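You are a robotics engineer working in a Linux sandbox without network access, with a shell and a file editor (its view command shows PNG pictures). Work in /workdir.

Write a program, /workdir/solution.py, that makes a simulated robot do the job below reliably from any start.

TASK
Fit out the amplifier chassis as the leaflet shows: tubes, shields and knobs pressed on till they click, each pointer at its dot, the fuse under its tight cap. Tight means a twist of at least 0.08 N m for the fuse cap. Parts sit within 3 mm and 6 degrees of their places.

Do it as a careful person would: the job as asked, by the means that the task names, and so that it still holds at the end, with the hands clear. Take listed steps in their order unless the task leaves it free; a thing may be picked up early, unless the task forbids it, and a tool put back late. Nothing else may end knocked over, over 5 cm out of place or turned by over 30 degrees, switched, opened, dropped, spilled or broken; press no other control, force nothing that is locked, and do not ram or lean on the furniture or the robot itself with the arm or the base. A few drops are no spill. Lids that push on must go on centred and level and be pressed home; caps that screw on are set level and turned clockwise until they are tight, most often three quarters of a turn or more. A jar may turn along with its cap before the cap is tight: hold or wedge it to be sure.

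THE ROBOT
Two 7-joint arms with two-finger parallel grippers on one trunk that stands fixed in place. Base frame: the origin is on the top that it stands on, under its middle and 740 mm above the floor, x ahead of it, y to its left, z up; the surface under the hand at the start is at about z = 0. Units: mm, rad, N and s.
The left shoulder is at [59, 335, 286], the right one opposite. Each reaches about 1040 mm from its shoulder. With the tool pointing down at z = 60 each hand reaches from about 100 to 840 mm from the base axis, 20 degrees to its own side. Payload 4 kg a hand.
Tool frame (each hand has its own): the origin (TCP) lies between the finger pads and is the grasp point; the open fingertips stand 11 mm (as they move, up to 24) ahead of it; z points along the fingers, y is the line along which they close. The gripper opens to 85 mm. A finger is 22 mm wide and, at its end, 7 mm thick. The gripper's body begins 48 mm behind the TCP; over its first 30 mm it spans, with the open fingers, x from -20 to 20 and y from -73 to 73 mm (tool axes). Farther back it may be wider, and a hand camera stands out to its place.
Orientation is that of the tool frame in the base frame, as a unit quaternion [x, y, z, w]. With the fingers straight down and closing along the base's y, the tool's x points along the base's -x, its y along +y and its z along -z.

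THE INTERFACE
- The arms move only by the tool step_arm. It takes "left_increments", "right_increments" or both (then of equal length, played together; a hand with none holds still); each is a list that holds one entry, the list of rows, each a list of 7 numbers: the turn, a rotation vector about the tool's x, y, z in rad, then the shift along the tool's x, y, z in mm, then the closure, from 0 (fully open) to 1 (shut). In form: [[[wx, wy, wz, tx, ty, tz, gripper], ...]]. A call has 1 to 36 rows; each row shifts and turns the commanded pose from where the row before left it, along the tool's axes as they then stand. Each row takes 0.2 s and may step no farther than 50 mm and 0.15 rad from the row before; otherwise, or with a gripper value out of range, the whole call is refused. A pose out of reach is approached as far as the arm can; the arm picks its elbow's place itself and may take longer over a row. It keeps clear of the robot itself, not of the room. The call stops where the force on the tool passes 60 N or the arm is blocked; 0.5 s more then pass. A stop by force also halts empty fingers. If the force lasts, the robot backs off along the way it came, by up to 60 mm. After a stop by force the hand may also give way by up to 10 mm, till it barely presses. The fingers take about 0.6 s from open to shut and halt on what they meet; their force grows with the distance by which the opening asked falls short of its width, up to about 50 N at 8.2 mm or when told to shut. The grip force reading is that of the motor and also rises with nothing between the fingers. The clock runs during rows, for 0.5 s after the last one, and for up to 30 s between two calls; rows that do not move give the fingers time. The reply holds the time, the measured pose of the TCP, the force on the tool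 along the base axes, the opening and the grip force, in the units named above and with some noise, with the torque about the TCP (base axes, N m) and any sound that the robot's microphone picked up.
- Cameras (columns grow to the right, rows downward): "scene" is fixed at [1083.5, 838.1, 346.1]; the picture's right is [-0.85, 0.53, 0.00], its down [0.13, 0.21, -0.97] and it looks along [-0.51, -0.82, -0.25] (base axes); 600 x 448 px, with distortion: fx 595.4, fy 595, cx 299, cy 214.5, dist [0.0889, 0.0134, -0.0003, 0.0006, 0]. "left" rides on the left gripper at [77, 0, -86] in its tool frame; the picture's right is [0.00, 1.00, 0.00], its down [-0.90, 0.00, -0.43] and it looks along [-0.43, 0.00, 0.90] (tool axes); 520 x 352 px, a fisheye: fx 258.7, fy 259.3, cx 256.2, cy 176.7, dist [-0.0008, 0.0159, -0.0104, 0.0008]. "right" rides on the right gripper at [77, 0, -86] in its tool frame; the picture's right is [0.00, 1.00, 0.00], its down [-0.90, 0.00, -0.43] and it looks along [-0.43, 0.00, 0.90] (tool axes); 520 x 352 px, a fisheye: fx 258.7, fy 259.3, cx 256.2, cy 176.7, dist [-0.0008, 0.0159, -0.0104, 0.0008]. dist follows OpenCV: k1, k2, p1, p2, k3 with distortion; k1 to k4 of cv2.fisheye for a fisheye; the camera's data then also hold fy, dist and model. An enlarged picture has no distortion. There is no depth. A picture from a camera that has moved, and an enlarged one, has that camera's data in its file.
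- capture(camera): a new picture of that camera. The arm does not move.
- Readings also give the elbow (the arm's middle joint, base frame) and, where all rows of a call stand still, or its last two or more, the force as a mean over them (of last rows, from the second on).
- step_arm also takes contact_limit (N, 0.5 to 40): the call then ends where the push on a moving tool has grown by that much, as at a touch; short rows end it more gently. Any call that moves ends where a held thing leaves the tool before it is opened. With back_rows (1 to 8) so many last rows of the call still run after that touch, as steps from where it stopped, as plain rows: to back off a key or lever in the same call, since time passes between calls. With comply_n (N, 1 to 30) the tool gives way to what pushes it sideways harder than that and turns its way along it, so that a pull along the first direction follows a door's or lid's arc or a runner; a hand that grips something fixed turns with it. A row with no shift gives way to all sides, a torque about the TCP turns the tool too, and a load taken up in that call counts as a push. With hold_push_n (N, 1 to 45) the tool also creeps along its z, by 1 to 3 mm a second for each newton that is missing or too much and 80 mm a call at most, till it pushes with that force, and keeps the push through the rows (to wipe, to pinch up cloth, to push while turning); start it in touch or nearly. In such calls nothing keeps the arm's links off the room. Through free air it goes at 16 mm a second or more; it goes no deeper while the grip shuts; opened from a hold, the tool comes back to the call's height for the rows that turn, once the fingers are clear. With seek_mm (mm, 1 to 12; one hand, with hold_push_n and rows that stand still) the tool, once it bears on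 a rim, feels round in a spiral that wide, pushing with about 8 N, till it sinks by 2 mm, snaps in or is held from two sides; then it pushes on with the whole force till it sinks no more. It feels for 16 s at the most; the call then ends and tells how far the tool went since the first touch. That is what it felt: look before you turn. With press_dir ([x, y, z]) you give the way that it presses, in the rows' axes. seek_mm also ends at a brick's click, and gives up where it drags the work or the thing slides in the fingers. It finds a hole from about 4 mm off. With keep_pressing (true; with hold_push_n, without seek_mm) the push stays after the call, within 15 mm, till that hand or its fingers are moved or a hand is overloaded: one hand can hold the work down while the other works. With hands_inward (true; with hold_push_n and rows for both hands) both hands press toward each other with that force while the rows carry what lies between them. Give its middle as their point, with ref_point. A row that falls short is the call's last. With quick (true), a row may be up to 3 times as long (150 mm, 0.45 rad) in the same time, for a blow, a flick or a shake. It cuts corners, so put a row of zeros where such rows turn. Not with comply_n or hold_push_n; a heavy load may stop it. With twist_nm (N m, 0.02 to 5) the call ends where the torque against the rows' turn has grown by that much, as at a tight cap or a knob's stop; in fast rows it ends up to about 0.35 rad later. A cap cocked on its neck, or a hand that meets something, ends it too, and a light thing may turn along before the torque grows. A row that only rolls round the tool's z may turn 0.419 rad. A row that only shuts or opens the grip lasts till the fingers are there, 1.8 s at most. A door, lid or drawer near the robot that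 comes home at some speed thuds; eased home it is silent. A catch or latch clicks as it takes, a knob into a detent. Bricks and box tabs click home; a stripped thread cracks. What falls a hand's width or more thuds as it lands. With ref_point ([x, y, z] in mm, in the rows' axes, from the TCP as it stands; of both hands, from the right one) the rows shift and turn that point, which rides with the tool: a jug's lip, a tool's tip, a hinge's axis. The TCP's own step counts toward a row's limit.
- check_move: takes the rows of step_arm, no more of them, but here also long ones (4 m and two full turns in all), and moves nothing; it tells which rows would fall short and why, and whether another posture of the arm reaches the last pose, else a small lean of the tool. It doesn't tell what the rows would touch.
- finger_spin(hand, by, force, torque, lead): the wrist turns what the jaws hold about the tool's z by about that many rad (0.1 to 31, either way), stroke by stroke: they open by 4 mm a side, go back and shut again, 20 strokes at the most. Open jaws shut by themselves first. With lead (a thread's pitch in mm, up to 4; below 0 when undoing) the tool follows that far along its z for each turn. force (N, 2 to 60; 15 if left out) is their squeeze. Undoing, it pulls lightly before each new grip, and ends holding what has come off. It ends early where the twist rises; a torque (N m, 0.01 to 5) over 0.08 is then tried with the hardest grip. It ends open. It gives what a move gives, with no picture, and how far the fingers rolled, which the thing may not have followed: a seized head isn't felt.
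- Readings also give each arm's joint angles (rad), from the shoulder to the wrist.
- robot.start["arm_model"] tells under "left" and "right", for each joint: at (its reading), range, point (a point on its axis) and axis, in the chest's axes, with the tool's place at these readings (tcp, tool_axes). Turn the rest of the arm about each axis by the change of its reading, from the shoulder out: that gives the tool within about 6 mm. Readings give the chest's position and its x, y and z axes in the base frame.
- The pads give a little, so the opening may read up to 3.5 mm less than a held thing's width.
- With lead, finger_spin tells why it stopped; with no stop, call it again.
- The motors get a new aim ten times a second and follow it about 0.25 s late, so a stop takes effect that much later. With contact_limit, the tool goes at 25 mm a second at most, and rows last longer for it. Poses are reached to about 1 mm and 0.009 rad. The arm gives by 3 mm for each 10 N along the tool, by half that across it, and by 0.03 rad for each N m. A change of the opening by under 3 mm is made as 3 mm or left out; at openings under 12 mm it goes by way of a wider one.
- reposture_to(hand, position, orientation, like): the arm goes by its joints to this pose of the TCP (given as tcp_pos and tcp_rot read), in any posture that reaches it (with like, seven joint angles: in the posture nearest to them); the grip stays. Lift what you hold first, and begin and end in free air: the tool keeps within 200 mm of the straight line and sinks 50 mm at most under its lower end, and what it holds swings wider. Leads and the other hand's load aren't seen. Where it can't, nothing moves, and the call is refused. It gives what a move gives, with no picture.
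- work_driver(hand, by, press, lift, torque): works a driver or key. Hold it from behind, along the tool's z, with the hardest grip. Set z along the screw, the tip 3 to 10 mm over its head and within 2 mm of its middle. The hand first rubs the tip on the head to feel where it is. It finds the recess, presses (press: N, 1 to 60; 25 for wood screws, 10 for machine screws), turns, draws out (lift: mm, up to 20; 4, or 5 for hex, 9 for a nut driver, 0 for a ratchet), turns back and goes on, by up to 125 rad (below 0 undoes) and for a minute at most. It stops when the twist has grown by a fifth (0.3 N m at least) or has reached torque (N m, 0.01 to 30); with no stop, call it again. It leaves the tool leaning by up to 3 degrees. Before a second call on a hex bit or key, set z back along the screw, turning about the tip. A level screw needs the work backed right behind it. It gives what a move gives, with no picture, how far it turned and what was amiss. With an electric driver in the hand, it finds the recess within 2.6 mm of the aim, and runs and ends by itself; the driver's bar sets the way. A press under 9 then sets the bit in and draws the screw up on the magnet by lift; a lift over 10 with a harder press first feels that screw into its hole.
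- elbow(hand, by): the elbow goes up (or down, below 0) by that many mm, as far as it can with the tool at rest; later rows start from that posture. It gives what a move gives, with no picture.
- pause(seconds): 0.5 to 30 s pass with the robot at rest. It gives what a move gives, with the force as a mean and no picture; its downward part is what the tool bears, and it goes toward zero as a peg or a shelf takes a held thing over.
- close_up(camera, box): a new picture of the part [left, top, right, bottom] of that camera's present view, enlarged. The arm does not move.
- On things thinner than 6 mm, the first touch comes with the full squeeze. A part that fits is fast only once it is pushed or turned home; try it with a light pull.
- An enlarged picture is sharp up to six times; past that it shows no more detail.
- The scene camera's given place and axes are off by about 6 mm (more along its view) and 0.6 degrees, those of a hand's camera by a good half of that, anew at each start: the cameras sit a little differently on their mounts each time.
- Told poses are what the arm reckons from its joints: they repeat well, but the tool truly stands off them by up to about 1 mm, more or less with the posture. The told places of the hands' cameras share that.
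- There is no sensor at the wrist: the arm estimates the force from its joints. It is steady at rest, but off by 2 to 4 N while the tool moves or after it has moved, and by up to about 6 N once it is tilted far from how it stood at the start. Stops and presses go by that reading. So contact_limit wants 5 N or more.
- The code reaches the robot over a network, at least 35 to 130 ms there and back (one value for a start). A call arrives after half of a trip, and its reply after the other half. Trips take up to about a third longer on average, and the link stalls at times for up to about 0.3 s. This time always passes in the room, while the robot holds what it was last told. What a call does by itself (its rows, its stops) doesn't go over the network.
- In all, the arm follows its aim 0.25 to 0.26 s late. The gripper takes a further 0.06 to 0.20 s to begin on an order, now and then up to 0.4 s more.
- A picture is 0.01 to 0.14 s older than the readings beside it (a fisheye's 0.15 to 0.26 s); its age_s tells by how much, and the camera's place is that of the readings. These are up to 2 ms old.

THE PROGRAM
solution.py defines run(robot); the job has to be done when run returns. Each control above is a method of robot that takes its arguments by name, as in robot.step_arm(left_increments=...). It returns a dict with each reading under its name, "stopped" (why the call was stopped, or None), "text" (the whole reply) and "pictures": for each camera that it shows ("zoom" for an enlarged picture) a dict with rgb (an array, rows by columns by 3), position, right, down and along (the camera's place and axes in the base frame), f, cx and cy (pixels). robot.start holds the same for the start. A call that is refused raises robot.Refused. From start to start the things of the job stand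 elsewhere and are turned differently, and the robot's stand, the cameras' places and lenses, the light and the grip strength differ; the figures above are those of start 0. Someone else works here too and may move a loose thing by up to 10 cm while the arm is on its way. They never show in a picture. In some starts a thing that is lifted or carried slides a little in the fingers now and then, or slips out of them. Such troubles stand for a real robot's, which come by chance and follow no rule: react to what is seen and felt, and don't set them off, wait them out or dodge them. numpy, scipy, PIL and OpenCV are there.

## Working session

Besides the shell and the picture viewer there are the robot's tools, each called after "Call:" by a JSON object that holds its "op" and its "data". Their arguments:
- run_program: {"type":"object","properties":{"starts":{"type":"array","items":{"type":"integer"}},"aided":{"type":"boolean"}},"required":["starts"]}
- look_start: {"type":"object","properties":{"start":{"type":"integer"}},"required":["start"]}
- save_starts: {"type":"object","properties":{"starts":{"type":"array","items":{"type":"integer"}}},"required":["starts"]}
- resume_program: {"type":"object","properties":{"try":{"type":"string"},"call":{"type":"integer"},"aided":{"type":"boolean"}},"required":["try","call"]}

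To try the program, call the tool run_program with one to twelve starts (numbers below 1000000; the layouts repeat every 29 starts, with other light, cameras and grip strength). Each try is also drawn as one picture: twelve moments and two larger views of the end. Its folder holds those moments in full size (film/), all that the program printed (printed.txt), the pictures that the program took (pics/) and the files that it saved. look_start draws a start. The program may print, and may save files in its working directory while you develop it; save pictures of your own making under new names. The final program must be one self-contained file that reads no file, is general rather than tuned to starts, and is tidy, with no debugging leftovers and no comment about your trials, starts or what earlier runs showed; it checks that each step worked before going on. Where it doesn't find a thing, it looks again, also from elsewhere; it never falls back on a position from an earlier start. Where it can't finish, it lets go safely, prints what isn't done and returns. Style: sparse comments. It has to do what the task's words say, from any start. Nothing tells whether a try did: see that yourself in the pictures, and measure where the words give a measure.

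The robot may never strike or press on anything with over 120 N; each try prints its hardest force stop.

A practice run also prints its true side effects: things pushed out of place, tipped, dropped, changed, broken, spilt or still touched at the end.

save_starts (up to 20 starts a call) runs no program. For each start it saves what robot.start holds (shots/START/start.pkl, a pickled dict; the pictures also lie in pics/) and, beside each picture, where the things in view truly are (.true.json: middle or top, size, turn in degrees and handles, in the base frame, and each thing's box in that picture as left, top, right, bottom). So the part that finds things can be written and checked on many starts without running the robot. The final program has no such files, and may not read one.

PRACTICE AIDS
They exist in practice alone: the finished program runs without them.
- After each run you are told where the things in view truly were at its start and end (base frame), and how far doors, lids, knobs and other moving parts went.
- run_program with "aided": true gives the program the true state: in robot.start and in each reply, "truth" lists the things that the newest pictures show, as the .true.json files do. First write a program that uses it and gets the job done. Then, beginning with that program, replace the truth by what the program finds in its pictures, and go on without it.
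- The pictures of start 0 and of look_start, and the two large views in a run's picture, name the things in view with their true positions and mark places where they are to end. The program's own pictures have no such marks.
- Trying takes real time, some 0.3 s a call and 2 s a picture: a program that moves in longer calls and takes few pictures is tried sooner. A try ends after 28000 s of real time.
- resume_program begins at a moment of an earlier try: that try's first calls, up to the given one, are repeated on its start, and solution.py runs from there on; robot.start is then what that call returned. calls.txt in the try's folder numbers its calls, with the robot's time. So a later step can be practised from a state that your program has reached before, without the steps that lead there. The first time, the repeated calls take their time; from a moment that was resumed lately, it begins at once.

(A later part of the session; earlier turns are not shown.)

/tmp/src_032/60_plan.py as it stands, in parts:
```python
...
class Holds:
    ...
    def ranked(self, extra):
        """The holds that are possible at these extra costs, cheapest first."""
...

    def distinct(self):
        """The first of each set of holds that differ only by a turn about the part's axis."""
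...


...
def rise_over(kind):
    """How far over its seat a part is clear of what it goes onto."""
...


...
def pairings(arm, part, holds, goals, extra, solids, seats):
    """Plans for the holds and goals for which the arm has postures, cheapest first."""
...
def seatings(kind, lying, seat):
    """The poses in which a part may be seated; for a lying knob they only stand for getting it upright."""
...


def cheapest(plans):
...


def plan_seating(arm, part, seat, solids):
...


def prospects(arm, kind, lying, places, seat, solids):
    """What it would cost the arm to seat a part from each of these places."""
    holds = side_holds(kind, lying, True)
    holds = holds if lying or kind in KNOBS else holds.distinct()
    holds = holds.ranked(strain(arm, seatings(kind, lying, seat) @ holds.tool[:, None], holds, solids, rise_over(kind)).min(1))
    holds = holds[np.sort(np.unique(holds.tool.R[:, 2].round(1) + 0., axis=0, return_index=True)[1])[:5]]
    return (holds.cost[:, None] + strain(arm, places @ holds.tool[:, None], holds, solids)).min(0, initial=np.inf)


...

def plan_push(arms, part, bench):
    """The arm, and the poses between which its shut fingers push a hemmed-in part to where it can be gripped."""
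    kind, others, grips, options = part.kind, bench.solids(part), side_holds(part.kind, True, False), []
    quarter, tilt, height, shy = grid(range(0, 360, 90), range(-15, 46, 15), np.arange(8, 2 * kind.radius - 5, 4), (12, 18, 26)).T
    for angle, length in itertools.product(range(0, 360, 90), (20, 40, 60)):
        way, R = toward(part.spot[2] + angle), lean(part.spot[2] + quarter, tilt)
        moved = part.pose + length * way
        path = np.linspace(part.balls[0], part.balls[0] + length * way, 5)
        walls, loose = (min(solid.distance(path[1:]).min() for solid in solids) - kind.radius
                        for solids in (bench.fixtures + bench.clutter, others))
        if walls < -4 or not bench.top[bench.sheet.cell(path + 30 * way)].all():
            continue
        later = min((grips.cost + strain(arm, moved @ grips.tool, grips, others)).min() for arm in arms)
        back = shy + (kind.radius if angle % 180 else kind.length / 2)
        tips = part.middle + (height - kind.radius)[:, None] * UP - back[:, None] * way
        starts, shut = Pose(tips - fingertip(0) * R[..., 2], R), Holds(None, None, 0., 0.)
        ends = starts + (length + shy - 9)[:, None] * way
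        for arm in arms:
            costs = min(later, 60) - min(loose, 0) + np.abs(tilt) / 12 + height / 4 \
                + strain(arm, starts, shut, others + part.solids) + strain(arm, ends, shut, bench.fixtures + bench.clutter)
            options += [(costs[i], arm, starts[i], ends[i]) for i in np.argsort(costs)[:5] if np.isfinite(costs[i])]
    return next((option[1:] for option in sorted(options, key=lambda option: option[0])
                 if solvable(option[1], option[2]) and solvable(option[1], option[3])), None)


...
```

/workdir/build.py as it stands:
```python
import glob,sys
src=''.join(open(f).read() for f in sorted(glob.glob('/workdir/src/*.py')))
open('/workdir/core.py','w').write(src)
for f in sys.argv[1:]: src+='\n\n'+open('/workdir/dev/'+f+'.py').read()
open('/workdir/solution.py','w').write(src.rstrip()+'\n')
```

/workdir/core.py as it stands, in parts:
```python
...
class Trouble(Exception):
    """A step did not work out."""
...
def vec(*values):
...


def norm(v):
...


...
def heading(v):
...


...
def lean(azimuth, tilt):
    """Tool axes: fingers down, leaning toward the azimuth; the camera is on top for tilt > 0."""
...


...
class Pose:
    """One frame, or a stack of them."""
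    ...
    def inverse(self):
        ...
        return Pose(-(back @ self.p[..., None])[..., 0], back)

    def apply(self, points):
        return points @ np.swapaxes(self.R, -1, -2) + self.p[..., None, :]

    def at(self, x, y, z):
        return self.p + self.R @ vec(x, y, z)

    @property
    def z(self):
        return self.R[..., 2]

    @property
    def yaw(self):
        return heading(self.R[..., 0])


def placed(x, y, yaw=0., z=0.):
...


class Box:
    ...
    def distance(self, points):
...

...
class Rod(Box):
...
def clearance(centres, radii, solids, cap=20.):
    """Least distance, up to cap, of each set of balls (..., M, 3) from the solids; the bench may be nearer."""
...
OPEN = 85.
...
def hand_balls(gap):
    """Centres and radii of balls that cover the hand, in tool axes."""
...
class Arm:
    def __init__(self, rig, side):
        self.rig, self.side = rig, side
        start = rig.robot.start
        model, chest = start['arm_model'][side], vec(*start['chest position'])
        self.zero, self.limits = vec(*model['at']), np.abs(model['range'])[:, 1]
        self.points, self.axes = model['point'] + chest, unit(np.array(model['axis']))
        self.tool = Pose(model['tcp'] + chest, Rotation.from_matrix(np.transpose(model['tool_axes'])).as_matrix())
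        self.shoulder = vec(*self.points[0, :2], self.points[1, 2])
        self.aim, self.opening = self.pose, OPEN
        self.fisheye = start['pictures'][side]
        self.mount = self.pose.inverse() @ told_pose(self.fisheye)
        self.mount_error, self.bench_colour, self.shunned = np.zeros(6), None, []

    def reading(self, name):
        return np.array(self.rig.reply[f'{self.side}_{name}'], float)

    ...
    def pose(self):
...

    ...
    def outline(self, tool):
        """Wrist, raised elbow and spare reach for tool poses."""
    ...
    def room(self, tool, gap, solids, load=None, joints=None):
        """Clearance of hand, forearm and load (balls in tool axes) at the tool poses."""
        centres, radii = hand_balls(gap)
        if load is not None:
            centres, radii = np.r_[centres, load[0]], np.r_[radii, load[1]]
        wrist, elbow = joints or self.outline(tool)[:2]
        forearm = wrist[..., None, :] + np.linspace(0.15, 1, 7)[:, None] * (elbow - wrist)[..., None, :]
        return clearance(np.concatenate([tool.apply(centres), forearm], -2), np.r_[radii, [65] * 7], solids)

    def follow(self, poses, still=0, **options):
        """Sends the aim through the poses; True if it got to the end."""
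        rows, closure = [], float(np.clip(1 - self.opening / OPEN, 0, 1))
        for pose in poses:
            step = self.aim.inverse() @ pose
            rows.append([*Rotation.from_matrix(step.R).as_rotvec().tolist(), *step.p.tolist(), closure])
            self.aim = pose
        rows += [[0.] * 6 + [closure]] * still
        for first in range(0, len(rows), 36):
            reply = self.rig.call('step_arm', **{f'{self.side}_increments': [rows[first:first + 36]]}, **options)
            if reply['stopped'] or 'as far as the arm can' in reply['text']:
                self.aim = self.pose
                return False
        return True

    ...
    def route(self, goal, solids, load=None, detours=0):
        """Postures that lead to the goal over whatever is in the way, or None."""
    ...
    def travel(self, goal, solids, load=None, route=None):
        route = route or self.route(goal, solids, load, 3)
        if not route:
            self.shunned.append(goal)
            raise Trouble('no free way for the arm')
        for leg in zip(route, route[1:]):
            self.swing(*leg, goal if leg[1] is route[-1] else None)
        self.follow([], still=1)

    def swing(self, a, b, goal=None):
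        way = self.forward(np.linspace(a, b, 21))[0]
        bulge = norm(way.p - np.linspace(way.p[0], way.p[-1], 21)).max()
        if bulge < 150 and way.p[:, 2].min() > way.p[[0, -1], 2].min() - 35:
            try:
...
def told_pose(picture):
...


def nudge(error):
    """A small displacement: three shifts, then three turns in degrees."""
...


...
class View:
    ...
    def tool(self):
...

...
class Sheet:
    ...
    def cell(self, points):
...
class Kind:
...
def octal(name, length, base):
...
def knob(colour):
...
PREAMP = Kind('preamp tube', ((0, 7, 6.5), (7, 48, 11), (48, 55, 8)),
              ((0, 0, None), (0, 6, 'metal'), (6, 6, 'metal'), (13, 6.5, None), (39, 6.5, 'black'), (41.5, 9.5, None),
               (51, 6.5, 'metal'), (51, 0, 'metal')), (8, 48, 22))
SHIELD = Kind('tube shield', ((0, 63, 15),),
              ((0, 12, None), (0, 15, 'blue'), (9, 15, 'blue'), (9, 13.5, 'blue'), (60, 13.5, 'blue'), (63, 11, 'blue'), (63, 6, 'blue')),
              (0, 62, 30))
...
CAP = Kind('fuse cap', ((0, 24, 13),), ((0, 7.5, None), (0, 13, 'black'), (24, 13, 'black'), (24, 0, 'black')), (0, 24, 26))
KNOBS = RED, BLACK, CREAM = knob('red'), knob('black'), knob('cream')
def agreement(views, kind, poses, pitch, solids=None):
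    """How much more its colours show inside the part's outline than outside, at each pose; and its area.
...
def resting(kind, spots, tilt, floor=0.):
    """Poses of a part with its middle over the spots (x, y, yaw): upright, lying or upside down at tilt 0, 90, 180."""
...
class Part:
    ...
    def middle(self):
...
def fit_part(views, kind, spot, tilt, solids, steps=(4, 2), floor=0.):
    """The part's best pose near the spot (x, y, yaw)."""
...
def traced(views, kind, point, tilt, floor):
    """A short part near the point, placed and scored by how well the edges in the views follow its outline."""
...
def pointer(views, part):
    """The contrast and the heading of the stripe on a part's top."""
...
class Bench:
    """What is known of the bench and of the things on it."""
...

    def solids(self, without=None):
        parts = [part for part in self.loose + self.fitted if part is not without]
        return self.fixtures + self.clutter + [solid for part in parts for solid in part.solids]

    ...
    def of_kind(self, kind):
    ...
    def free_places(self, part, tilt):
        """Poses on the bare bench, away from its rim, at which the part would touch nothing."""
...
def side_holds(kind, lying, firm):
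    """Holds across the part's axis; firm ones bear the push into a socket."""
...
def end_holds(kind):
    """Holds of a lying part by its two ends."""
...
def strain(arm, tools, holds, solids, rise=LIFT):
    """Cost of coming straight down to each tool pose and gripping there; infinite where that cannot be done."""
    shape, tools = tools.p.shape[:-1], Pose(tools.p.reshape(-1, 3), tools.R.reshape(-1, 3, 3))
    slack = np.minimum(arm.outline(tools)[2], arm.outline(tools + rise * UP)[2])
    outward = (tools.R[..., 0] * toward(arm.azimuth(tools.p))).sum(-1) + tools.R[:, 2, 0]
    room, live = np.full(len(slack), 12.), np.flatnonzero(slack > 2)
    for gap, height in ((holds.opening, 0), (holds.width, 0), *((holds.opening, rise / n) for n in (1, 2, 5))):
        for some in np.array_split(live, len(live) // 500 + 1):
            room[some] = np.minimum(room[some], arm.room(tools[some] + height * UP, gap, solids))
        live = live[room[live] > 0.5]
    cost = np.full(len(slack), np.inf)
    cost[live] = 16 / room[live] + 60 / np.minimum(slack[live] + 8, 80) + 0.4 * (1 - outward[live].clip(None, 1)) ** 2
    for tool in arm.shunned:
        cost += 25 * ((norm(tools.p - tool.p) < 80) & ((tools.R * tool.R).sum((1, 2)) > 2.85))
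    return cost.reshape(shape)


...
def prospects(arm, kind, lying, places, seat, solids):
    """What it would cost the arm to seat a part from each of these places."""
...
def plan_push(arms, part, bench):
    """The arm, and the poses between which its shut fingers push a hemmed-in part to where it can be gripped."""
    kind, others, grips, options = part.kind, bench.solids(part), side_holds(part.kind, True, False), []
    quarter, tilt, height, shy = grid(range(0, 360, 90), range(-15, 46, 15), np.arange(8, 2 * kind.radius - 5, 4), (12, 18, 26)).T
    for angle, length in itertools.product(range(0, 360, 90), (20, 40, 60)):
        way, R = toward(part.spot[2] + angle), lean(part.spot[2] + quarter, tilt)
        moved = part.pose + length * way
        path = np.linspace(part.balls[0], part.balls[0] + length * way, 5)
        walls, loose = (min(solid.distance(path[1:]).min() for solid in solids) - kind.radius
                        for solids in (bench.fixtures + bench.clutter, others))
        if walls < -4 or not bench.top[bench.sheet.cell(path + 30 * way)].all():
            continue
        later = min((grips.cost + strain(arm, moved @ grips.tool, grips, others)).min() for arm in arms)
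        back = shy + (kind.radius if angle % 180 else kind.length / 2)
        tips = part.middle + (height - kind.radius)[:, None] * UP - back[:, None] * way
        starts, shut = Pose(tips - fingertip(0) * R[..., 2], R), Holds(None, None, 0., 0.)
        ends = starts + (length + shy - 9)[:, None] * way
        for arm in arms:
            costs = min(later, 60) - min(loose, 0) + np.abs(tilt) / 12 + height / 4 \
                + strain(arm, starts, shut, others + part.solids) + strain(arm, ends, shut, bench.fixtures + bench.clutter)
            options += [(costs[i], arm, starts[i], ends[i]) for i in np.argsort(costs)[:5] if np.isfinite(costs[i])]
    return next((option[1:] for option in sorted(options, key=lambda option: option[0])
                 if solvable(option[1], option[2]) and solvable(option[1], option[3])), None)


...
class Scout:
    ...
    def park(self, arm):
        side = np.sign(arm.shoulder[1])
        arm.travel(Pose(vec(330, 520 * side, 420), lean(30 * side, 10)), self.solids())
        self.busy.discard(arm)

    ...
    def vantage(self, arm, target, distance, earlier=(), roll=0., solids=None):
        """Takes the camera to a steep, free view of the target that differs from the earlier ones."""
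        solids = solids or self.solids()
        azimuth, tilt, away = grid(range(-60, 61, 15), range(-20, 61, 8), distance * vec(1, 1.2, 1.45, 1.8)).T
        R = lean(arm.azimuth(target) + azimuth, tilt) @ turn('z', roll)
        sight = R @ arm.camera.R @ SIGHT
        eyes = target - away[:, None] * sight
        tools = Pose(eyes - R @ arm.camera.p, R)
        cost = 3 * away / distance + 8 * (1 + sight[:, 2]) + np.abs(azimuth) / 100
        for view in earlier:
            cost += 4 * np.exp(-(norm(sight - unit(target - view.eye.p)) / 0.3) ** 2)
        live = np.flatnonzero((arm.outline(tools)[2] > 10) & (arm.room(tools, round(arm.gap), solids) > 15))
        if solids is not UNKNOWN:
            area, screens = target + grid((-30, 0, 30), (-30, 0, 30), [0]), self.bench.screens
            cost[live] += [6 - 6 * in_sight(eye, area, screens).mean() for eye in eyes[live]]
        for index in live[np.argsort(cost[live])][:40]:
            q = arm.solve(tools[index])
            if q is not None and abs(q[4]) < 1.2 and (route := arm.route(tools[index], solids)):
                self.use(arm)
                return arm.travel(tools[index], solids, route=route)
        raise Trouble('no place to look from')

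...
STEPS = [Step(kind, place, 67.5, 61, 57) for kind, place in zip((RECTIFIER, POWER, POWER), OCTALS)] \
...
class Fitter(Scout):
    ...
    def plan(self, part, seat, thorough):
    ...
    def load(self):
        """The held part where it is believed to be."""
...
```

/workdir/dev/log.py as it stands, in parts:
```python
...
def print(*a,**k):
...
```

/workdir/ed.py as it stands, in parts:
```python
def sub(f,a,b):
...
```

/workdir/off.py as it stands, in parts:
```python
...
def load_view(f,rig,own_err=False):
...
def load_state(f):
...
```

View /workdir/v/m.png

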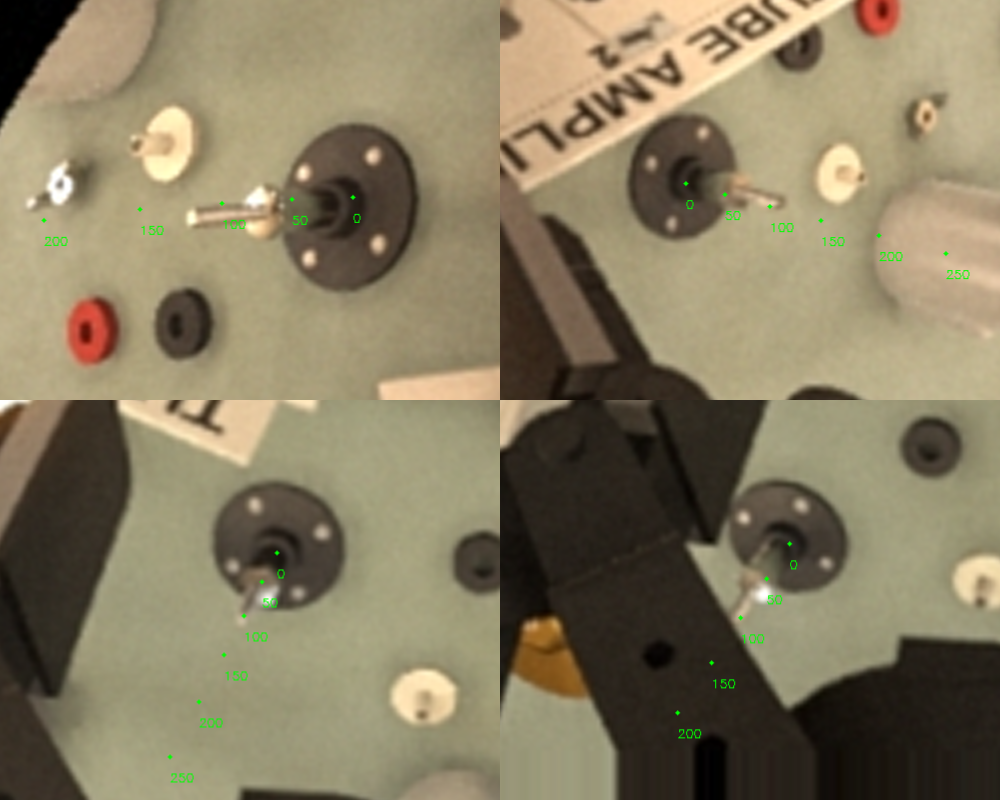

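```bash
cd /workdir; export OMP_NUM_THREADS=1 OPENBLAS_NUM_THREADS=1; cat ed.py; python3 - <<'E'
from ed import sub
sub('20',"""        self.aim, self.opening = self.pose, OPEN
""","""        self.aim, self.opening = self.pose, OPEN
        outward = np.sign(self.shoulder[1])
        self.parking = Pose(vec(330, 520 * outward, 420), lean(30 * outward, 10))
        parked = placed(self.shoulder[0], -self.shoulder[1], -35 * outward)
        self.body = [Rod(placed(*self.shoulder[:2]), 55, (0, 340)), Rod(parked, 80, (0, 790)),
                     Box(parked, (0, 420), (-95, 95), (400, 800))]
""")
sub('20','''        """Clearance of hand, forearm and load (balls in tool axes) at the tool poses."""''',
'''        """Clearance of hand, forearm and load (balls in tool axes) at the tool poses, with the other arm parked."""''')
sub('20',"""np.r_[radii, [65] * 7], solids)
""","""np.r_[radii, [65] * 7], solids + self.body)

    def reluctance(self, tools):
        \"\"\"Extra cost of tool poses like those at which the arm has come to grief.\"\"\"
        return sum(25 * ((norm(tools.p - tool.p) < 80) & ((tools.R * tool.R).sum((1, 2)) > 2.85)) for tool in self.shunned)
""")
sub('20',"""            if reply['stopped'] or 'as far as the arm can' in reply['text']:""",
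"""            if reply['stopped'] or any(words in reply['text'] for words in ('as far as the arm can', 'leant on')):""")
sub('20',"""        route = route or self.route(goal, solids, load, 3)
        if not route:
            self.shunned.append(goal)
            raise Trouble('no free way for the arm')
        for leg in zip(route, route[1:]):
            self.swing(*leg, goal if leg[1] is route[-1] else None)
        self.follow([], still=1)
""","""        route = route or self.route(goal, solids, load, 3)
        try:
            if not route:
                raise Trouble('no free way for the arm')
            for leg in zip(route, route[1:]):
                self.swing(*leg, goal if leg[1] is route[-1] else None)
        except Trouble:
            if 'left the tool' not in self.rig.reply['text']:
                self.shunned.append(goal)
            raise
        self.follow([], still=1)
""")
sub('60',"""    for tool in arm.shunned:
        cost += 25 * ((norm(tools.p - tool.p) < 80) & ((tools.R * tool.R).sum((1, 2)) > 2.85))
    return cost.reshape(shape)""","""    return (cost + arm.reluctance(tools)).reshape(shape)""")
sub('70',"""        side = np.sign(arm.shoulder[1])
        arm.travel(Pose(vec(330, 520 * side, 420), lean(30 * side, 10)), self.solids())
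""","""        arm.travel(arm.parking, self.solids())
""")
sub('70',"np.abs(azimuth) / 100\n","np.abs(azimuth) / 100 + arm.reluctance(tools)\n")
sub('50',"""    def solids(self, without=None):
        parts = [part for part in self.loose + self.fitted if part is not without]
        return self.fixtures + self.clutter + [""","""    @property
    def obstacles(self):
        \"\"\"All but the parts; what stands between the robot and the leaflets may be tall and is hard to see.\"\"\"
        return self.fixtures + self.clutter + [Box(placed(*frame.p[:2]), (-600, -100), (-260, 230), (0, 125)) for frame in self.leaflets]

    def solids(self, without=None):
        parts = [part for part in self.loose + self.fitted if part is not without]
        return self.obstacles + [""")
sub('60',"for solids in (bench.fixtures + bench.clutter, others))","for solids in (bench.obstacles, others))")
sub('60',"strain(arm, ends, shut, bench.fixtures + bench.clutter)","strain(arm, ends, shut, bench.obstacles)")
E
python3 build.py; python3 - <<'E'
from off import *
import glob
# where do leaflets, rod and parts lie in all layouts?
for d in sorted(glob.glob('runs/0[23][01489]_start*')):
    S=sorted(glob.glob(d+'/s0*.pkl'))
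    if not S: continue
    try: F=load_state(S[0])
    except Exception as e: continue
    b=F.bench;B=b.obstacles[-len(b.leaflets):]
    dist=[(round(float(min(x.distance(p.middle[None])[0] for x in B))),p.kind.name[:5]) for p in b.loose]
    print(d[5:],[f.p[:2].round().tolist() for f in b.leaflets],sorted(dist)[:2])
E
```

```text
def sub(f,a,b):
    import glob
    f=glob.glob('/workdir/src/'+f+'*')[0] if '/' not in f else f
    s=open(f).read(); assert s.count(a)==1,(f,a,s.count(a)); open(f,'w').write(s.replace(a,b))
024_start9 [[423.0, -130.0], [417.0, 403.0]] [(176, 'tube '), (204, 'black')]
028_start0 [[421.0, -478.0], [404.0, 80.0]] [(184, 'tube '), (210, 'power')]
028_start1 [[374.0, -29.0], [408.0, 497.0]] [(67, 'tube '), (224, 'tube ')]
028_start2 [[424.0, -479.0], [418.0, 62.0]] [(194, 'tube '), (228, 'power')]
028_start3 [[373.0, 22.0], [348.0, 571.0]] [(161, 'tube '), (189, 'power')]
028_start4 [[471.0, -429.0], [458.0, 13.0]] [(237, 'tube '), (238, 'power')]
028_start5 [[422.0, -478.0], [424.0, 49.0]] [(114, 'tube '), (231, 'black')]
029_start10 [[422.0, -478.0], [398.0, 71.0]] [(169, 'tube '), (236, 'tube ')]
029_start11 [[472.0, -428.0], [454.0, 108.0]] [(-25, 'pream'), (-16, 'power')]
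029_start12 [[422.0, -479.0], [399.0, 81.0]] [(135, 'tube '), (178, 'power')]
029_start3 [[373.0, 23.0], [348.0, 572.0]] [(161, 'tube '), (190, 'power')]
029_start4 [[472.0, -429.0], [459.0, 12.0]] [(-16, 'power'), (236, 'tube ')]
029_start6 [[423.0, -78.0], [408.0, 371.0]] [(205, 'tube '), (241, 'power')]
029_start7 [[473.0, -429.0], [450.0, 95.0]] [(-16, 'power'), (-13, 'power')]
029_start8 [[423.0, -78.0], [399.0, 471.0]] [(172, 'tube '), (195, 'recti')]
030_start13 [[423.0, -79.0], [398.0, 483.0]] [(187, 'tube '), (238, 'power')]
030_start14 [[472.0, -429.0], [449.0, 193.0]] [(207, 'power'), (249, 'tube ')]
030_start15 [[373.0, -29.0], [362.0, 549.0]] [(143, 'tube '), (169, 'power')]
030_start16 [[422.0, -480.0], [399.0, 70.0]] [(233, 'tube '), (247, 'tube ')]
030_start17 [[472.0, -429.0], [449.0, 148.0]] [(124, 'tube '), (198, 'recti')]
030_start18 [[423.0, -479.0], [401.0, 70.0]] [(195, 'tube '), (224, 'tube ')]
030_start19 [[423.0, -131.0], [401.0, 418.0]] [(207, 'tube '), (233, 'power')]
030_start20 [[472.0, -429.0], [454.0, 119.0]] [(159, 'tube '), (245, 'red k')]
031_start21 [[423.0, -478.0], [409.0, 70.0]] [(96, 'power'), (195, 'tube ')]
031_start22 [[472.0, -429.0], [447.0, 121.0]] [(98, 'tube '), (185, 'tube ')]
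031_start23 [[472.0, -79.0], [458.0, 476.0]] [(203, 'power'), (236, 'recti')]
031_start24 [[424.0, -479.0], [408.0, 92.0]] [(256, 'tube '), (256, 'tube ')]
031_start25 [[421.0, -479.0], [396.0, 71.0]] [(78, 'tube '), (166, 'recti')]
031_start26 [[374.0, -30.0], [346.0, 521.0]] [(200, 'power'), (206, 'tube ')]
031_start27 [[372.0, -28.0], [348.0, 553.0]] [(228, 'recti'), (246, 'tube ')]
031_start28 [[373.0, 21.0], [348.0, 572.0]] [(188, 'power'), (211, 'tube ')]
034_start23 [[472.0, -79.0], [458.0, 476.0]] [(201, 'power'), (236, 'recti')]
034_start24 [[424.0, -480.0], [408.0, 91.0]] [(256, 'tube '), (256, 'tube ')]
034_start25 [[421.0, -479.0], [396.0, 72.0]] [(78, 'tube '), (164, 'recti')]
034_start33 [[471.0, -429.0], [458.0, 13.0]] [(236, 'tube '), (237, 'power')]
```

```bash
cd /workdir; export OMP_NUM_THREADS=1 OPENBLAS_NUM_THREADS=1; cat > t51.py <<'E'
from off import *
import sys,time
for d in sys.argv[1:]:
    S=sorted(glob.glob(d+'/s0*.pkl'));out=[];seen=set()
    for f in S:
        try: F=load_state(f)
        except Exception: continue
        b=F.bench;n=len(b.fitted)
        if n in seen or n>=len(STEPS): continue
        seen.add(n);step=STEPS[n];seat=b.chassis@placed(*step.place,180,step.seated)
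        P=[p for p in b.of_kind(step.kind) if p.score>.4 and not b.foreign[b.sheet.cell(p.middle)]or p.kind is SHIELD]
        if len(P)!=1 or not P[0].lying: continue
        p=P[0];pl=F.plan(p,seat,True)
        out.append(f"{p.kind.name[:6]}{p.middle[:2].round().astype(int).tolist()} "+('NONE' if not pl else f"{pl.arm.side[0]}{'S' if pl.seats else 'h'}{pl.cost:.0f}"+('' if pl.seats else str(pl.goal.p[:2].round().astype(int).tolist()))))
    print(d[5:],' | '.join(out),flush=True)
E
(timeout 560 python3 t51.py runs/028* runs/030* runs/034* > /tmp/a.txt 2>&1 &) ; timeout 560 python3 t51.py runs/029* runs/031* ; cat /tmp/a.txt
```

```text
029_start10 power [560, -218] rh27[552, -489] | preamp[692, -436] rh30[574, -614] | tube s[456, 360] lh24[496, 343]
029_start11 rectif[602, -267] lh33[577, 377] | power [688, -395] rh37[600, -445]
029_start12 rectif[560, -316] rh31[783, -473] | power [656, -418] rh22[528, -239] | tube s[588, 386] lh24[608, 360]
029_start3 power [510, 82] lh20[736, 412] | preamp[602, 92] lh26[733, 396] | tube s[498, 822] lh23[446, 862]
029_start4 power [608, -170] rh33[666, -585] | preamp[698, -138] rh50[411, 248]
029_start6 preamp[684, -45] lS16 | tube s[572, 653] lh26[560, 646]
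029_start7 rectif[600, -288] rh26[577, 185] | power [604, -176] rh20[616, -277] | preamp[700, -388] rh31[613, -261]
029_start8 power [572, -3] lS22 | preamp[668, 215] lh39[442, 734] | tube s[606, 669] lh23[584, 699]
031_start21 rectif[566, -256] rh20[483, -174] | power [414, -218] rh40[454, -170] | preamp[682, -400] rh35[565, -321] | tube s[494, 362] lh23[464, 398]
031_start22 rectif[592, -228] rS16 | power [774, -348] rh28[616, -425] | preamp[738, -136] NONE | tube s[632, 320] lh23[496, 359]
031_start23 rectif[608, 86] lh32[601, -108] | power [686, 12] NONE
031_start24 power [596, -344] rh29[538, -230] | preamp[690, -434] rh35[546, -484] | tube s[564, 258] lh24[544, 257]
031_start25 rectif[480, -202] rh20[493, -176] | power [542, -372] rh23[568, -372]
031_start26 power [502, 56] lh22[520, 582] | preamp[598, 52] lh41[733, 8] | tube s[524, 754] lh24[512, 734]
031_start27 rectif[500, 100] lS24 | power [528, 18] lh20[442, 288] | preamp[652, 36] lh30[493, 175] | tube s[494, 684] lh24[494, 815]
031_start28 power [460, 270] lh24[736, 30] | preamp[652, 82] lh26[733, 413] | tube s[442, 886] lh23[448, 866]
028_start0 power [528, -210] rh23[592, -398] | preamp[633, -438] rh38[570, -474] | tube s[596, 308] lh24[632, 345]
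028_start1 power [502, 67] lh20[528, 11] | preamp[620, 21] lh31[565, 3] | tube s[558, 689] lh23[440, 754]
028_start2 power [552, -398] rh22[568, -306] | preamp[646, -428] rh26[565, -313] | tube s[598, 290] lh24[661, 307]
028_start3 power [510, 83] lh21[736, 412] | preamp[602, 93] lh26[733, 395]
028_start4 
028_start5 power [558, -228] lh44[642, 334] | preamp[694, -184] rh44[790, -453]
030_start13 power [560, 174] lh71[586, 752] | preamp[648, -28] lh30[579, -81] | tube s[526, 651] lh25[440, 766]
030_start14 rectif[660, -285] rS21 | power [704, -379] rh40[601, -177] | preamp[782, -371] rh51[636, -138] | tube s[598, 365] lS16
030_start15 rectif[512, 134] lS13 | power [434, 252] lh21[504, 7] | tube s[396, 830] lh26[446, 832]
030_start16 power [564, -124] lh21[568, -104] | tube s[546, 188] rh25[531, 173]
030_start17 rectif[570, -260] lh32[541, 394] | power [582, -160] rh27[600, -432] | preamp[560, -149] lh31[730, 442] | tube s[636, 326] lh24[680, 335]
030_start18 rectif[558, -262] rh24[459, -180] | power [610, -436] rh26[576, -488] | tube s[582, 264] lh25[552, 296]
030_start19 preamp[692, -90] lh40[730, 706] | tube s[496, 718] lh23[496, 739]
030_start20 power [652, -368] rh25[600, -444] | preamp[730, -132] rh52[603, -428] | tube s[610, 482] lh24[710, 428]
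034_start23 rectif[608, 86] lh32[601, -107] | power [686, 12] NONE | preamp[704, -37] lh34[442, 761] | tube s[686, 800] lS15
034_start24 power [596, -344] rh29[538, -230] | preamp[690, -434] rh35[555, -487] | tube s[564, 256] lh24[544, 257]
```

```bash
cd /workdir; export OMP_NUM_THREADS=1 OPENBLAS_NUM_THREADS=1; grep -n "preamp" runs/031_start22/log.txt | grep -v "\[" | head; grep "preamp tube \(left\|right\)" runs/031_start22/log.txt; cat > t52.py <<'E'
from off import *
for f in sorted(glob.glob('runs/031_start22/s0*.pkl')):
    try: F=load_state(f)
    except Exception: continue
    b=F.bench;n=len(b.fitted)
    if n!=5: continue
    step=STEPS[n];seat=b.chassis@placed(*step.place,180,step.seated)
    for p in b.of_kind(step.kind):
        for body in (1,0):
            if not body:
                for a in F.arms: a.body=[]
            pl=F.plan(p,seat,True);print(f,p.middle,p.spot,body,pl and (pl.arm.side,pl.cost,pl.goal.p), plan_push(F.arms,p,b) is not None)
E
python3 t52.py
```

```text
27:== preamp tube call 294 cpu 49
32:== preamp tube call 325 cpu 51
37:== preamp tube call 359 cpu 52
  302 preamp tube right seat [ 730. -293.   40.] 0 cost 9 score 0.73
  331 preamp tube right seat [ 730. -234.   40.] 0 cost 10 score 0.68
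  366 preamp tube right shift to [ 588. -166.] [ 739. -137.   11.] 90 cost 61 score 0.78
  391 preamp tube left shift to [629. 417.] [ 562. -171.   11.] 90 cost 36 score 0.71
  419 preamp tube left seat [608. 435.  11.] 90 cost 23 score 0.65
runs/031_start22/s0359.pkl [ 738.   -136.12   11.  ] [ 738.   -136.12  174.  ] 1 None True
runs/031_start22/s0359.pkl [ 738.   -136.12   11.  ] [ 738.   -136.12  174.  ] 0 None True
runs/031_start22/s0383.pkl [ 560.   -165.66   11.  ] [ 560.   -165.66  180.  ] 1 ('left', np.float64(35.979089282838), array([669.75, 362.52,  11.  ])) True
runs/031_start22/s0383.pkl [ 560.   -165.66   11.  ] [ 560.   -165.66  180.  ] 0 ('left', np.float64(35.979089282838), array([669.75, 362.52,  11.  ])) True
runs/031_start22/s0413.pkl [608.   434.34  11.  ] [608.   434.34 140.  ] 1 ('left', np.float64(23.28057376075986), array([701.94, 159.87,  58.  ])) True
runs/031_start22/s0413.pkl [608.   434.34  11.  ] [608.   434.34 140.  ] 0 ('left', np.float64(23.28057376075986), array([701.94, 159.87,  58.  ])) True
```

```bash
cd /workdir; export OMP_NUM_THREADS=1 OPENBLAS_NUM_THREADS=1; cat > t52.py <<'E'
from off import *
import core
F=load_state('runs/031_start22/s0359.pkl');b=F.bench;step=STEPS[5];seat=b.chassis@placed(*step.place,180,step.seated)
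p=b.of_kind(PREAMP)[0]
sol=b.solids(p)
for arm in F.arms:
  for h in (side_holds(PREAMP,True,False),end_holds(PREAMP)):
    c=h.cost+strain(arm,p.pose@h.tool,h,sol);print(arm.side,np.isfinite(c).sum(),np.sort(c)[:5])
    centres, radii = hand_balls(h.width)
    print(clearance((resting(PREAMP, np.zeros((1, 3)), 90) @ h.tool).apply(centres), radii, [])[np.argsort(c)[:5]])
Bench.obstacles=property(lambda s:s.fixtures+s.clutter)
pl=F.plan(p,seat,True);print(pl and (pl.arm.side,pl.cost,pl.goal.p))
a,s,e=plan_push(F.arms,p,b);print(a.side,s.p,e.p,s.z,p.middle,b.rack.p,b.chassis.p)
E
python3 t52.py
```

```text
left 0 [inf inf inf inf inf]
[ 9.27  9.27 12.82  9.27 12.82]
left 0 [inf inf inf inf inf]
[ 3.06 11.69 -1.64  8.07 -6.35]
right 0 [inf inf inf inf inf]
[ 9.27  9.27 12.82  9.27 12.82]
right 56 [24.28 24.29 24.52 24.94 24.95]
[ 3.6  11.77  4.8   4.8  11.77]
('right', np.float64(54.22870967780088), array([ 587.5 , -165.66,   11.  ]))
right [ 692.75 -131.37   40.22] [ 721.59 -134.4    40.22] [ 0.  0. -1.] [ 738.   -136.12   11.  ] [ 710.01 -234.53    0.  ] [702.27  69.88   0.  ]
```

```bash
cd /workdir; export OMP_NUM_THREADS=1 OPENBLAS_NUM_THREADS=1; cat > t52.py <<'E'
from off import *
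import core
F=load_state('runs/031_start22/s0359.pkl');b=F.bench;step=STEPS[5];seat=b.chassis@placed(*step.place,180,step.seated)
p=b.of_kind(PREAMP)[0]
sol=b.solids(p);places=b.free_places(p,90);print(len(places.p))
places = places[::len(places.p) // 1500 + 1]
for arm in F.arms:
    l=prospects(arm,PREAMP,True,places,seat,sol);o=np.argsort(l)[:np.isfinite(l).sum()]
    print(arm.side,len(o));print(np.c_[places.p[o,:2],heading(places.z[o]),l[o]][::max(len(o)//15,1)].round())
E
python3 t52.py; cat mapb.py | head -30
```

```text
1140
left 80
[[821. 345. 140.  19.]
 [646. 387. 120.  19.]
 [670. 411. 120.  19.]
 [749. 417. 140.  19.]
 [845. 345. 140.  19.]
 [766. 411. 120.  20.]
 [828. 410. 180.  20.]
 [766. 387. 120.  20.]
 [814. 363. 120.  20.]
 [814. 387. 120.  20.]
 [579. 383.  80.  21.]
 [603. 383.  80.  24.]
 [804. 386. 180.  25.]
 [658. 425. 160.  26.]
 [579. 335.  80.  28.]
 [658. 401. 160.  29.]]
right 0
[]
from off import *
def draw_map(b,extra=(),k=.8):
    y0=b.chassis.p[1]+640;W,H=int(1400*k),int(800*k);im=np.full((H,W,3),255,'u1')
    px=lambda p:(int((y0-p[1])*k),int((1000-p[0])*k))
    xy=b.sheet.xy
    for m,c in((b.top,(215,235,215)),(b.clutter[0].away<1,(170,170,250))):
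        for p in xy[m]: cv2.circle(im,px(p),2,c,-1)
    for s in b.fixtures:
        C=cv2.convexHull(np.array([px(c) for c in s.corners()]));cv2.polylines(im,[C],True,(90,90,90),1)
    for p in b.loose+b.fitted:
        col=(200,80,0) if p.kind is SHIELD else (0,0,0)
        cv2.line(im,px(p.pose.p),px(p.pose.at(0,0,p.kind.length)),col,int(p.kind.radius*k*1.2));cv2.circle(im,px(p.pose.p),2,(0,255,255),-1)
    for p,c in extra: cv2.circle(im,px(p),2,c,-1)
    for x in range(300,1000,100): cv2.putText(im,str(x),(2,px((x,0))[1]),0,.35,0)
    for y in range(-700,1200,100): cv2.putText(im,str(y),(px((0,y))[0]-10,10),0,.35,0)
    return im
if __name__=='__main__':
    import sys
    mont([draw_map(load_state(f).bench) for f in sys.argv[1:]],'v/m.png',1,1)
```

```bash
cd /workdir; export OMP_NUM_THREADS=1 OPENBLAS_NUM_THREADS=1; python3 - <<'E'
import re
f='/workdir/src/60_plan.py';s=open(f).read()
a=s.index('def prospects(');b=s.index('def plan_push(')
s=s[:a]+'''def pick_costs(arm, holds, places, solids):
    """What it would cost the arm to take a part from each of the places, with the best few of the holds."""
    holds = holds[np.sort(np.unique(holds.tool.R[:, 2].round(1) + 0., axis=0, return_index=True)[1])[:5]]
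    return (holds.cost[:, None] + strain(arm, places @ holds.tool[:, None], holds, solids)).min(0, initial=np.inf)


def prospects(arm, kind, lying, places, seat, solids):
    """What it would cost the arm to seat a part from each of the places."""
    holds = side_holds(kind, lying, True)
    holds = holds if lying or kind in KNOBS else holds.distinct()
    holds = holds.ranked(strain(arm, seatings(kind, lying, seat) @ holds.tool[:, None], holds, solids, rise_over(kind)).min(1))
    return pick_costs(arm, holds, places, solids)


def shifts(arms, part, places, tilt, later, solids):
    """For each arm and kind of hold, plans that take the part to the places, and the poses in which they leave it."""
    kind, later = part.kind, later + norm(places.p - part.pose.p) / 400
    families = [side_holds(kind, part.tilt > 0, False)] + [end_holds(kind)] * (part.lying and 40 < kind.length < 78)
    spins = [placed(0, 0, yaw) for yaw in range(0, 360 if part.tilt == 180 else 1, 45)]
    for arm, holds, spin in itertools.product(arms, families, spins):
        centres, radii = hand_balls(holds.width)
        holds = holds[clearance((resting(kind, np.zeros((1, 3)), tilt) @ holds.tool).apply(centres), radii, []) > 0.5]
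        holds = replace(holds, tool=spin @ holds.tool)
        holds = holds.ranked(strain(arm, part.pose @ holds.tool, holds, solids))
        holds = holds[np.sort(np.unique(holds.tool.R.round(1) + 0., axis=0, return_index=True)[1])[:12]]
        goals = places @ spin.inverse()
        usable = np.flatnonzero(np.isfinite(later) & (arm.outline(goals @ holds.tool[:, None])[2] > 2).any(0))
        best = usable[np.argsort(later[usable])[:120]]
        yield itertools.islice(pairings(arm, part, holds, goals[best], later[best], solids, False), 8), spin


def plan_shift(arms, part, seat, bench):
    """Lays a part where it can be seated from, or else where an arm that could seat it can get at it.

    A short part that has fallen over gets a quarter turn on the way.
    """
    kind, solids = part.kind, bench.solids(part)
    tilt = part.tilt if kind.length > 30 else max(part.tilt - 90, 0)
    places = bench.free_places(part, tilt)
    places = places[::len(places.p) // 1500 + 1]
    seating = {arm: prospects(arm, kind, tilt == 90, places, seat, solids) for arm in arms}
    plan = cheapest(next((plan for plan in plans if any(plan_seating(arm, Part(kind, plan.goal @ spin), seat, solids) for arm in arms)), None)
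                    for plans, spin in shifts(arms, part, places, tilt, np.min([*seating.values()], 0), solids))
    able = [arm for arm in arms if np.isfinite(seating[arm]).any()]
    if plan or not able:
        return plan
    later = 30 + np.min([pick_costs(arm, side_holds(kind, tilt == 90, False).ranked(0), places, solids) for arm in able], 0)
    return cheapest(next(plans, None) for plans, _ in shifts(arms, part, places, tilt, later, solids))


'''+s[b:]
s=s.replace('"""For each arm and kind of hold, plans that take the part to the places, and the poses in which they leave it."""','"""For each arm, family of holds and spin about the part\'s axis: the best plans that take it to the places, and the spin."""')
open(f,'w').write(s)
E
python3 build.py; (timeout 560 python3 t51.py runs/028* runs/030* runs/034* > /tmp/a.txt 2>&1 &) ; time timeout 560 python3 t51.py runs/029* runs/031* ; sleep 20; cat /tmp/a.txt
```

```text
029_start10 power [560, -218] rh27[552, -489] | preamp[692, -436] rh30[574, -614] | tube s[456, 360] lh24[496, 343]
029_start11 rectif[602, -267] lh33[577, 377] | power [688, -395] rh37[600, -445]
029_start12 rectif[560, -316] rh31[783, -473] | power [656, -418] rh22[528, -239] | tube s[588, 386] lh24[608, 360]
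029_start3 power [510, 82] lh20[736, 412] | preamp[602, 92] lh26[733, 396] | tube s[498, 822] lh23[446, 862]
029_start4 power [608, -170] rh33[666, -585] | preamp[698, -138] rh50[411, 248]
029_start6 preamp[684, -45] lS16 | tube s[572, 653] lh26[560, 646]
029_start7 rectif[600, -288] rh26[577, 185] | power [604, -176] rh20[616, -277] | preamp[700, -388] rh31[613, -261]
029_start8 power [572, -3] lS22 | preamp[668, 215] lh39[442, 734] | tube s[606, 669] lh23[584, 699]
031_start21 rectif[566, -256] rh20[483, -174] | power [414, -218] rh40[454, -170] | preamp[682, -400] rh35[565, -321] | tube s[494, 362] lh23[464, 398]
031_start22 rectif[592, -228] rS16 | power [774, -348] rh28[616, -425] | preamp[738, -136] rh67[555, -169] | tube s[632, 320] lh23[496, 359]
031_start23 rectif[608, 86] lh32[601, -108] | power [686, 12] NONE
031_start24 power [596, -344] rh29[538, -230] | preamp[690, -434] rh35[546, -484] | tube s[564, 258] lh24[544, 257]
031_start25 rectif[480, -202] rh20[493, -176] | power [542, -372] rh23[568, -372]
031_start26 power [502, 56] lh22[520, 582] | preamp[598, 52] lh41[733, 8] | tube s[524, 754] lh24[512, 734]
031_start27 rectif[500, 100] lS24 | power [528, 18] lh20[442, 288] | preamp[652, 36] lh30[493, 175] | tube s[494, 684] lh24[494, 815]
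031_start28 power [460, 270] lh24[736, 30] | preamp[652, 82] lh26[733, 413] | tube s[442, 886] lh23[448, 866]
028_start0 power [528, -210] rh23[592, -398] | preamp[633, -438] rh38[570, -474] | tube s[596, 308] lh24[632, 345]
028_start1 power [502, 67] lh20[528, 11] | preamp[620, 21] lh31[565, 3] | tube s[558, 689] lh23[440, 754]
028_start2 power [552, -398] rh22[568, -306] | preamp[646, -428] rh26[565, -313] | tube s[598, 290] lh24[661, 307]
028_start3 power [510, 83] lh21[736, 412] | preamp[602, 93] lh26[733, 395]
028_start4 
028_start5 power [558, -228] lh44[642, 334] | preamp[694, -184] rh44[790, -453]
030_start13 power [560, 174] lh71[586, 752] | preamp[648, -28] lh30[579, -81] | tube s[526, 651] lh25[440, 766]
030_start14 rectif[660, -285] rS21 | power [704, -379] rh40[601, -177] | preamp[782, -371] rh51[636, -138] | tube s[598, 365] lS16
030_start15 rectif[512, 134] lS13 | power [434, 252] lh21[504, 7] | tube s[396, 830] lh26[446, 832]
030_start16 power [564, -124] lh21[568, -104] | tube s[546, 188] rh25[531, 173]
030_start17 rectif[570, -260] lh32[541, 394] | power [582, -160] rh27[600, -432] | preamp[560, -149] lh31[730, 442] | tube s[636, 326] lh24[680, 335]
030_start18 rectif[558, -262] rh24[459, -180] | power [610, -436] rh26[576, -488] | tube s[582, 264] lh25[552, 296]
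030_start19 preamp[692, -90] lh40[730, 706] | tube s[496, 718] lh23[496, 739]
030_start20 power [652, -368] rh25[600, -444] | preamp[730, -132] rh52[603, -428] | tube s[610, 482] lh24[710, 428]
034_start23 rectif[608, 86] lh32[601, -107] | power [686, 12] NONE | preamp[704, -37] lh34[442, 761] | tube s[686, 800] lS15
034_start24 power [596, -344] rh29[538, -230] | preamp[690, -434] rh35[555, -487] | tube s[564, 256] lh24[544, 257]
034_start25 rectif[478, -202] rh20[493, -176] | power [542, -372] rh23[568, -372] | preamp[654, -428] rh32[565, -332] | tube s[366, 336] lh29[384, 391]
034_start33 power [606, -170] rh33[384, 276] | preamp[696, -138] rh50[411, 268] | tube s[748, 296] lS15
real	3m11.604s
user	3m5.406s
sys	0m0.457s
```

```bash
cd /workdir; export OMP_NUM_THREADS=1 OPENBLAS_NUM_THREADS=1
python3 - <<'E'
from ed import sub
sub('45',"""    name: str
    hull: tuple
""","""    name: str
    count: int
    hull: tuple
""")
sub('45',"""    def middle_height(self, tilt):""","""    @property
    def short(self):
        return self.length < 30

    @property
    def colour(self):
        return self.skin[-1][2]

    def middle_height(self, tilt):""")
sub('45',"""def octal(name, length, base):
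    return Kind(name, ((0""","""def octal(name, count, length, base):
    return Kind(name, count, ((0""")
sub('45',"""def knob(colour):
    return Kind(f'{colour} knob', ((0""","""def knob(colour, count):
    return Kind(f'{colour} knob', count, ((0""")
sub('45',"octal('rectifier tube', 76, 'brown'), octal('power tube', 88, 'black')","octal('rectifier tube', 1, 76, 'brown'), octal('power tube', 2, 88, 'black')")
sub('45',"Kind('preamp tube', ","Kind('preamp tube', 3, ")
sub('45',"Kind('tube shield', ","Kind('tube shield', 3, ")
sub('45',"Kind('fuse', ","Kind('fuse', 1, ")
sub('45',"Kind('fuse cap', ","Kind('fuse cap', 1, ")
sub('45',"knob('red'), knob('black'), knob('cream')","knob('red', 1), knob('black', 2), knob('cream', 1)")
E
python3 build.py; cat > t53.py <<'E'
"""groups of examine views with state, for fallen short parts"""
from off import *
import sys,time
SM={'fuse cap':CAP,'red pointer knob':RED,'black pointer knob':BLACK,'cream pointer knob':CREAM}
def groups(d):
    S=[(pickle.load(open(f,'rb'))['n'],f) for f in sorted(glob.glob(d+'/s[0-9]*.pkl'))]
    G=[];last=None
    for f in sorted(glob.glob(d+'/v*.pkl')):
        try: dd=pickle.load(open(f,'rb'))
        except Exception: continue
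        if dd['tag']!='examine': last=None;continue
        p=dd['pic'];T=told_pose(p)@nudge(dd['err']);ray=T.R@vec((260-p['cx'])/p['f'],(260-p['cy'])/p['f'],1);c=T.p+ray*(15-T.p[2])/ray[2]
        rad=260/p['f']*norm(T.p-c);n=int(f[-7:-4]);k=3 if rad>160 else 2
        if last is not None and len(G[-1][1])<G[-1][3] and norm(last-c)<60 and G[-1][3]==k: G[-1][1].append(f);G[-1][2].append(c)
        else: G.append([max([s for s in S if s[0]<n],default=S[0])[1],[f],[c],k])
        last=c
    return [(s,fs,np.mean(cs,0),k) for s,fs,cs,k in G if len(fs)==k]
def setup_group(g):
    F=load_state(g[0]);V=[load_view(f,F.rig,True) for f in g[1]]
    T={(t['name'],*t['centre']):t for v in V for t in v.d['truth'] or [] if t['name'] in SM}
    return F,V,list(T.values())
if __name__=='__main__':
  for d in sys.argv[1:]:
    seen=set()
    for g in groups(d):
        F,V,T=setup_group(g);b=F.bench;R=135 if g[3]==3 else 40
        for t in T:
            P=vec(*t['centre']);key=(t['name'],*(P/8).round(),t['tilt'],g[3])
            if norm((P-g[2])[:2])<R and t['tilt']>10 and key not in seen:
                seen.add(key);kind=SM[t['name']];floor=0 if P[2]<30 else 54
                u=fit_part(V,kind,vec(*P[:2],0),0,b.screens,floor=floor)
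                tr=[traced(V,kind,u.middle,tl,floor) for tl in(0,90,180)];best=max(tr,key=lambda p:p.score)
                print(d[-2:],g[3],kind.name[:5],t['tilt'],floor,f'upright {u.score:.2f} off {norm((u.middle-P)[:2]):.1f} ptr {pointer(V,u)[0]:.2f} |',*[f'{p.score:.2f}' for p in tr],'OK' if abs(best.tilt-t['tilt'])<30 else 'WRONG',(best.middle-P).round(1),f'colour {agreement(V,kind,best.pose[None],3,b.screens)[0][0]:.2f}',flush=True)
E
timeout 550 python3 t53.py runs/032* runs/031_start24
```

```text
t0 3 fuse  180 0 upright 0.61 off 0.0 ptr 0.35 | 0.63 0.48 0.68 OK [-0.5  0.5  0. ] colour 0.50
t0 2 fuse  180 0 upright 0.82 off 2.0 ptr 0.26 | 0.66 0.44 0.67 OK [-1.5  0.   0. ] colour 0.77
19 3 fuse  90 0 upright 0.69 off 2.8 ptr 0.15 | 0.59 0.74 0.44 OK [1. 1. 0.] colour 0.70
19 2 fuse  90 0 upright 0.76 off 2.0 ptr 0.11 | 0.57 0.79 0.40 OK [1.  0.5 0. ] colour 0.79
19 3 fuse  180 0 upright 0.67 off 0.0 ptr 0.22 | 0.51 0.40 0.60 OK [1. 1. 0.] colour 0.59
19 2 fuse  180 0 upright 0.73 off 0.0 ptr 0.25 | 0.63 0.42 0.66 OK [1. 1. 0.] colour 0.69
19 3 red k 96 54 upright 0.50 off 2.8 ptr 0.21 | 0.43 0.84 0.43 OK [1. 1. 1.] colour 0.58
19 2 red k 96 54 upright 0.49 off 2.0 ptr 0.27 | 0.40 0.81 0.37 OK [1.5 0.5 1. ] colour 0.56
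19 3 red k 96 54 upright 0.35 off 2.8 ptr 0.20 | 0.38 0.71 0.41 OK [1. 1. 1.] colour 0.48
19 2 red k 96 54 upright 0.36 off 6.0 ptr 0.26 | 0.33 0.68 0.42 OK [1.5 1.  1. ] colour 0.47
19 3 red k 96 54 upright 0.47 off 2.8 ptr 0.14 | 0.44 0.78 0.46 OK [1.  0.5 1. ] colour 0.60
19 2 red k 96 54 upright 0.47 off 2.0 ptr 0.20 | 0.43 0.74 0.43 OK [1.  0.5 1. ] colour 0.59
19 3 red k 96 54 upright 0.40 off 2.0 ptr 0.20 | 0.38 0.73 0.40 OK [0.5 0.  1. ] colour 0.53
19 2 red k 96 54 upright 0.35 off 4.5 ptr 0.31 | 0.33 0.70 0.39 OK [1. 0. 1.] colour 0.57
19 3 red k 96 54 upright 0.51 off 2.0 ptr 0.22 | 0.55 0.88 0.55 OK [1.5 0.  1. ] colour 0.67
19 2 red k 96 54 upright 0.51 off 2.0 ptr 0.23 | 0.53 0.87 0.41 OK [1. 0. 1.] colour 0.62
19 3 black 96 0 upright 0.60 off 2.0 ptr 0.21 | 0.51 0.66 0.41 OK [1.  0.5 2. ] colour 0.57
19 2 black 96 0 upright 0.62 off 2.8 ptr 0.21 | 0.44 0.69 0.39 OK [1.5 0.  2. ] colour 0.61
24 3 red k 96 0 upright 0.69 off 2.0 ptr 0.19 | 0.60 0.91 0.53 OK [-0.5  0.   2. ] colour 0.77
24 2 red k 96 0 upright 0.66 off 2.0 ptr 0.21 | 0.54 0.89 0.43 OK [-1.  0.  2.] colour 0.73
24 2 red k 96 0 upright 0.54 off 2.0 ptr 0.49 | 0.45 0.86 0.40 OK [0.5 0.  2. ] colour 0.64
24 3 red k 96 54 upright 0.61 off 2.0 ptr 0.16 | 0.51 0.87 0.44 OK [ 0.5 -0.5  1. ] colour 0.74
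24 2 red k 96 54 upright 0.60 off 2.0 ptr 0.25 | 0.50 0.86 0.35 OK [ 0.5 -0.5  1. ] colour 0.70
24 2 red k 180 54 upright 0.73 off 0.0 ptr 0.10 | 0.67 0.54 0.95 OK [ 0.5 -0.5 -0.5] colour 0.84
24 2 red k 96 0 upright 0.55 off 2.0 ptr 0.21 | 0.51 0.86 0.41 OK [0.5 0.  2. ] colour 0.52
24 3 black 96 0 upright 0.47 off 2.0 ptr 0.17 | 0.51 0.64 0.45 OK [-0.5  0.5  2. ] colour 0.47
24 2 black 96 0 upright 0.53 off 2.0 ptr 0.19 | 0.45 0.65 0.38 OK [-0.5  1.   2. ] colour 0.53
24 3 black 180 0 upright 0.65 off 2.0 ptr 0.04 | 0.68 0.52 0.74 OK [0.  0.5 0.5] colour 0.64
24 3 black 180 0 upright 0.68 off 2.0 ptr 0.04 | 0.67 0.47 0.76 OK [-0.5  0.   0.5] colour 0.76
24 3 cream 96 0 upright 0.62 off 0.0 ptr 0.13 | 0.53 0.83 0.44 OK [0.  0.5 2. ] colour 0.71
24 2 cream 96 0 upright 0.63 off 2.0 ptr 0.06 | 0.42 0.70 0.32 OK [-0.5  0.   2. ] colour 0.68
24 3 cream 96 0 upright 0.64 off 0.0 ptr 0.24 | 0.51 0.78 0.43 OK [-0.5  0.5  2. ] colour 0.70
24 2 cream 96 0 upright 0.63 off 2.0 ptr 0.34 | 0.38 0.63 0.27 OK [ 0.  -0.5  2. ] colour 0.61
```

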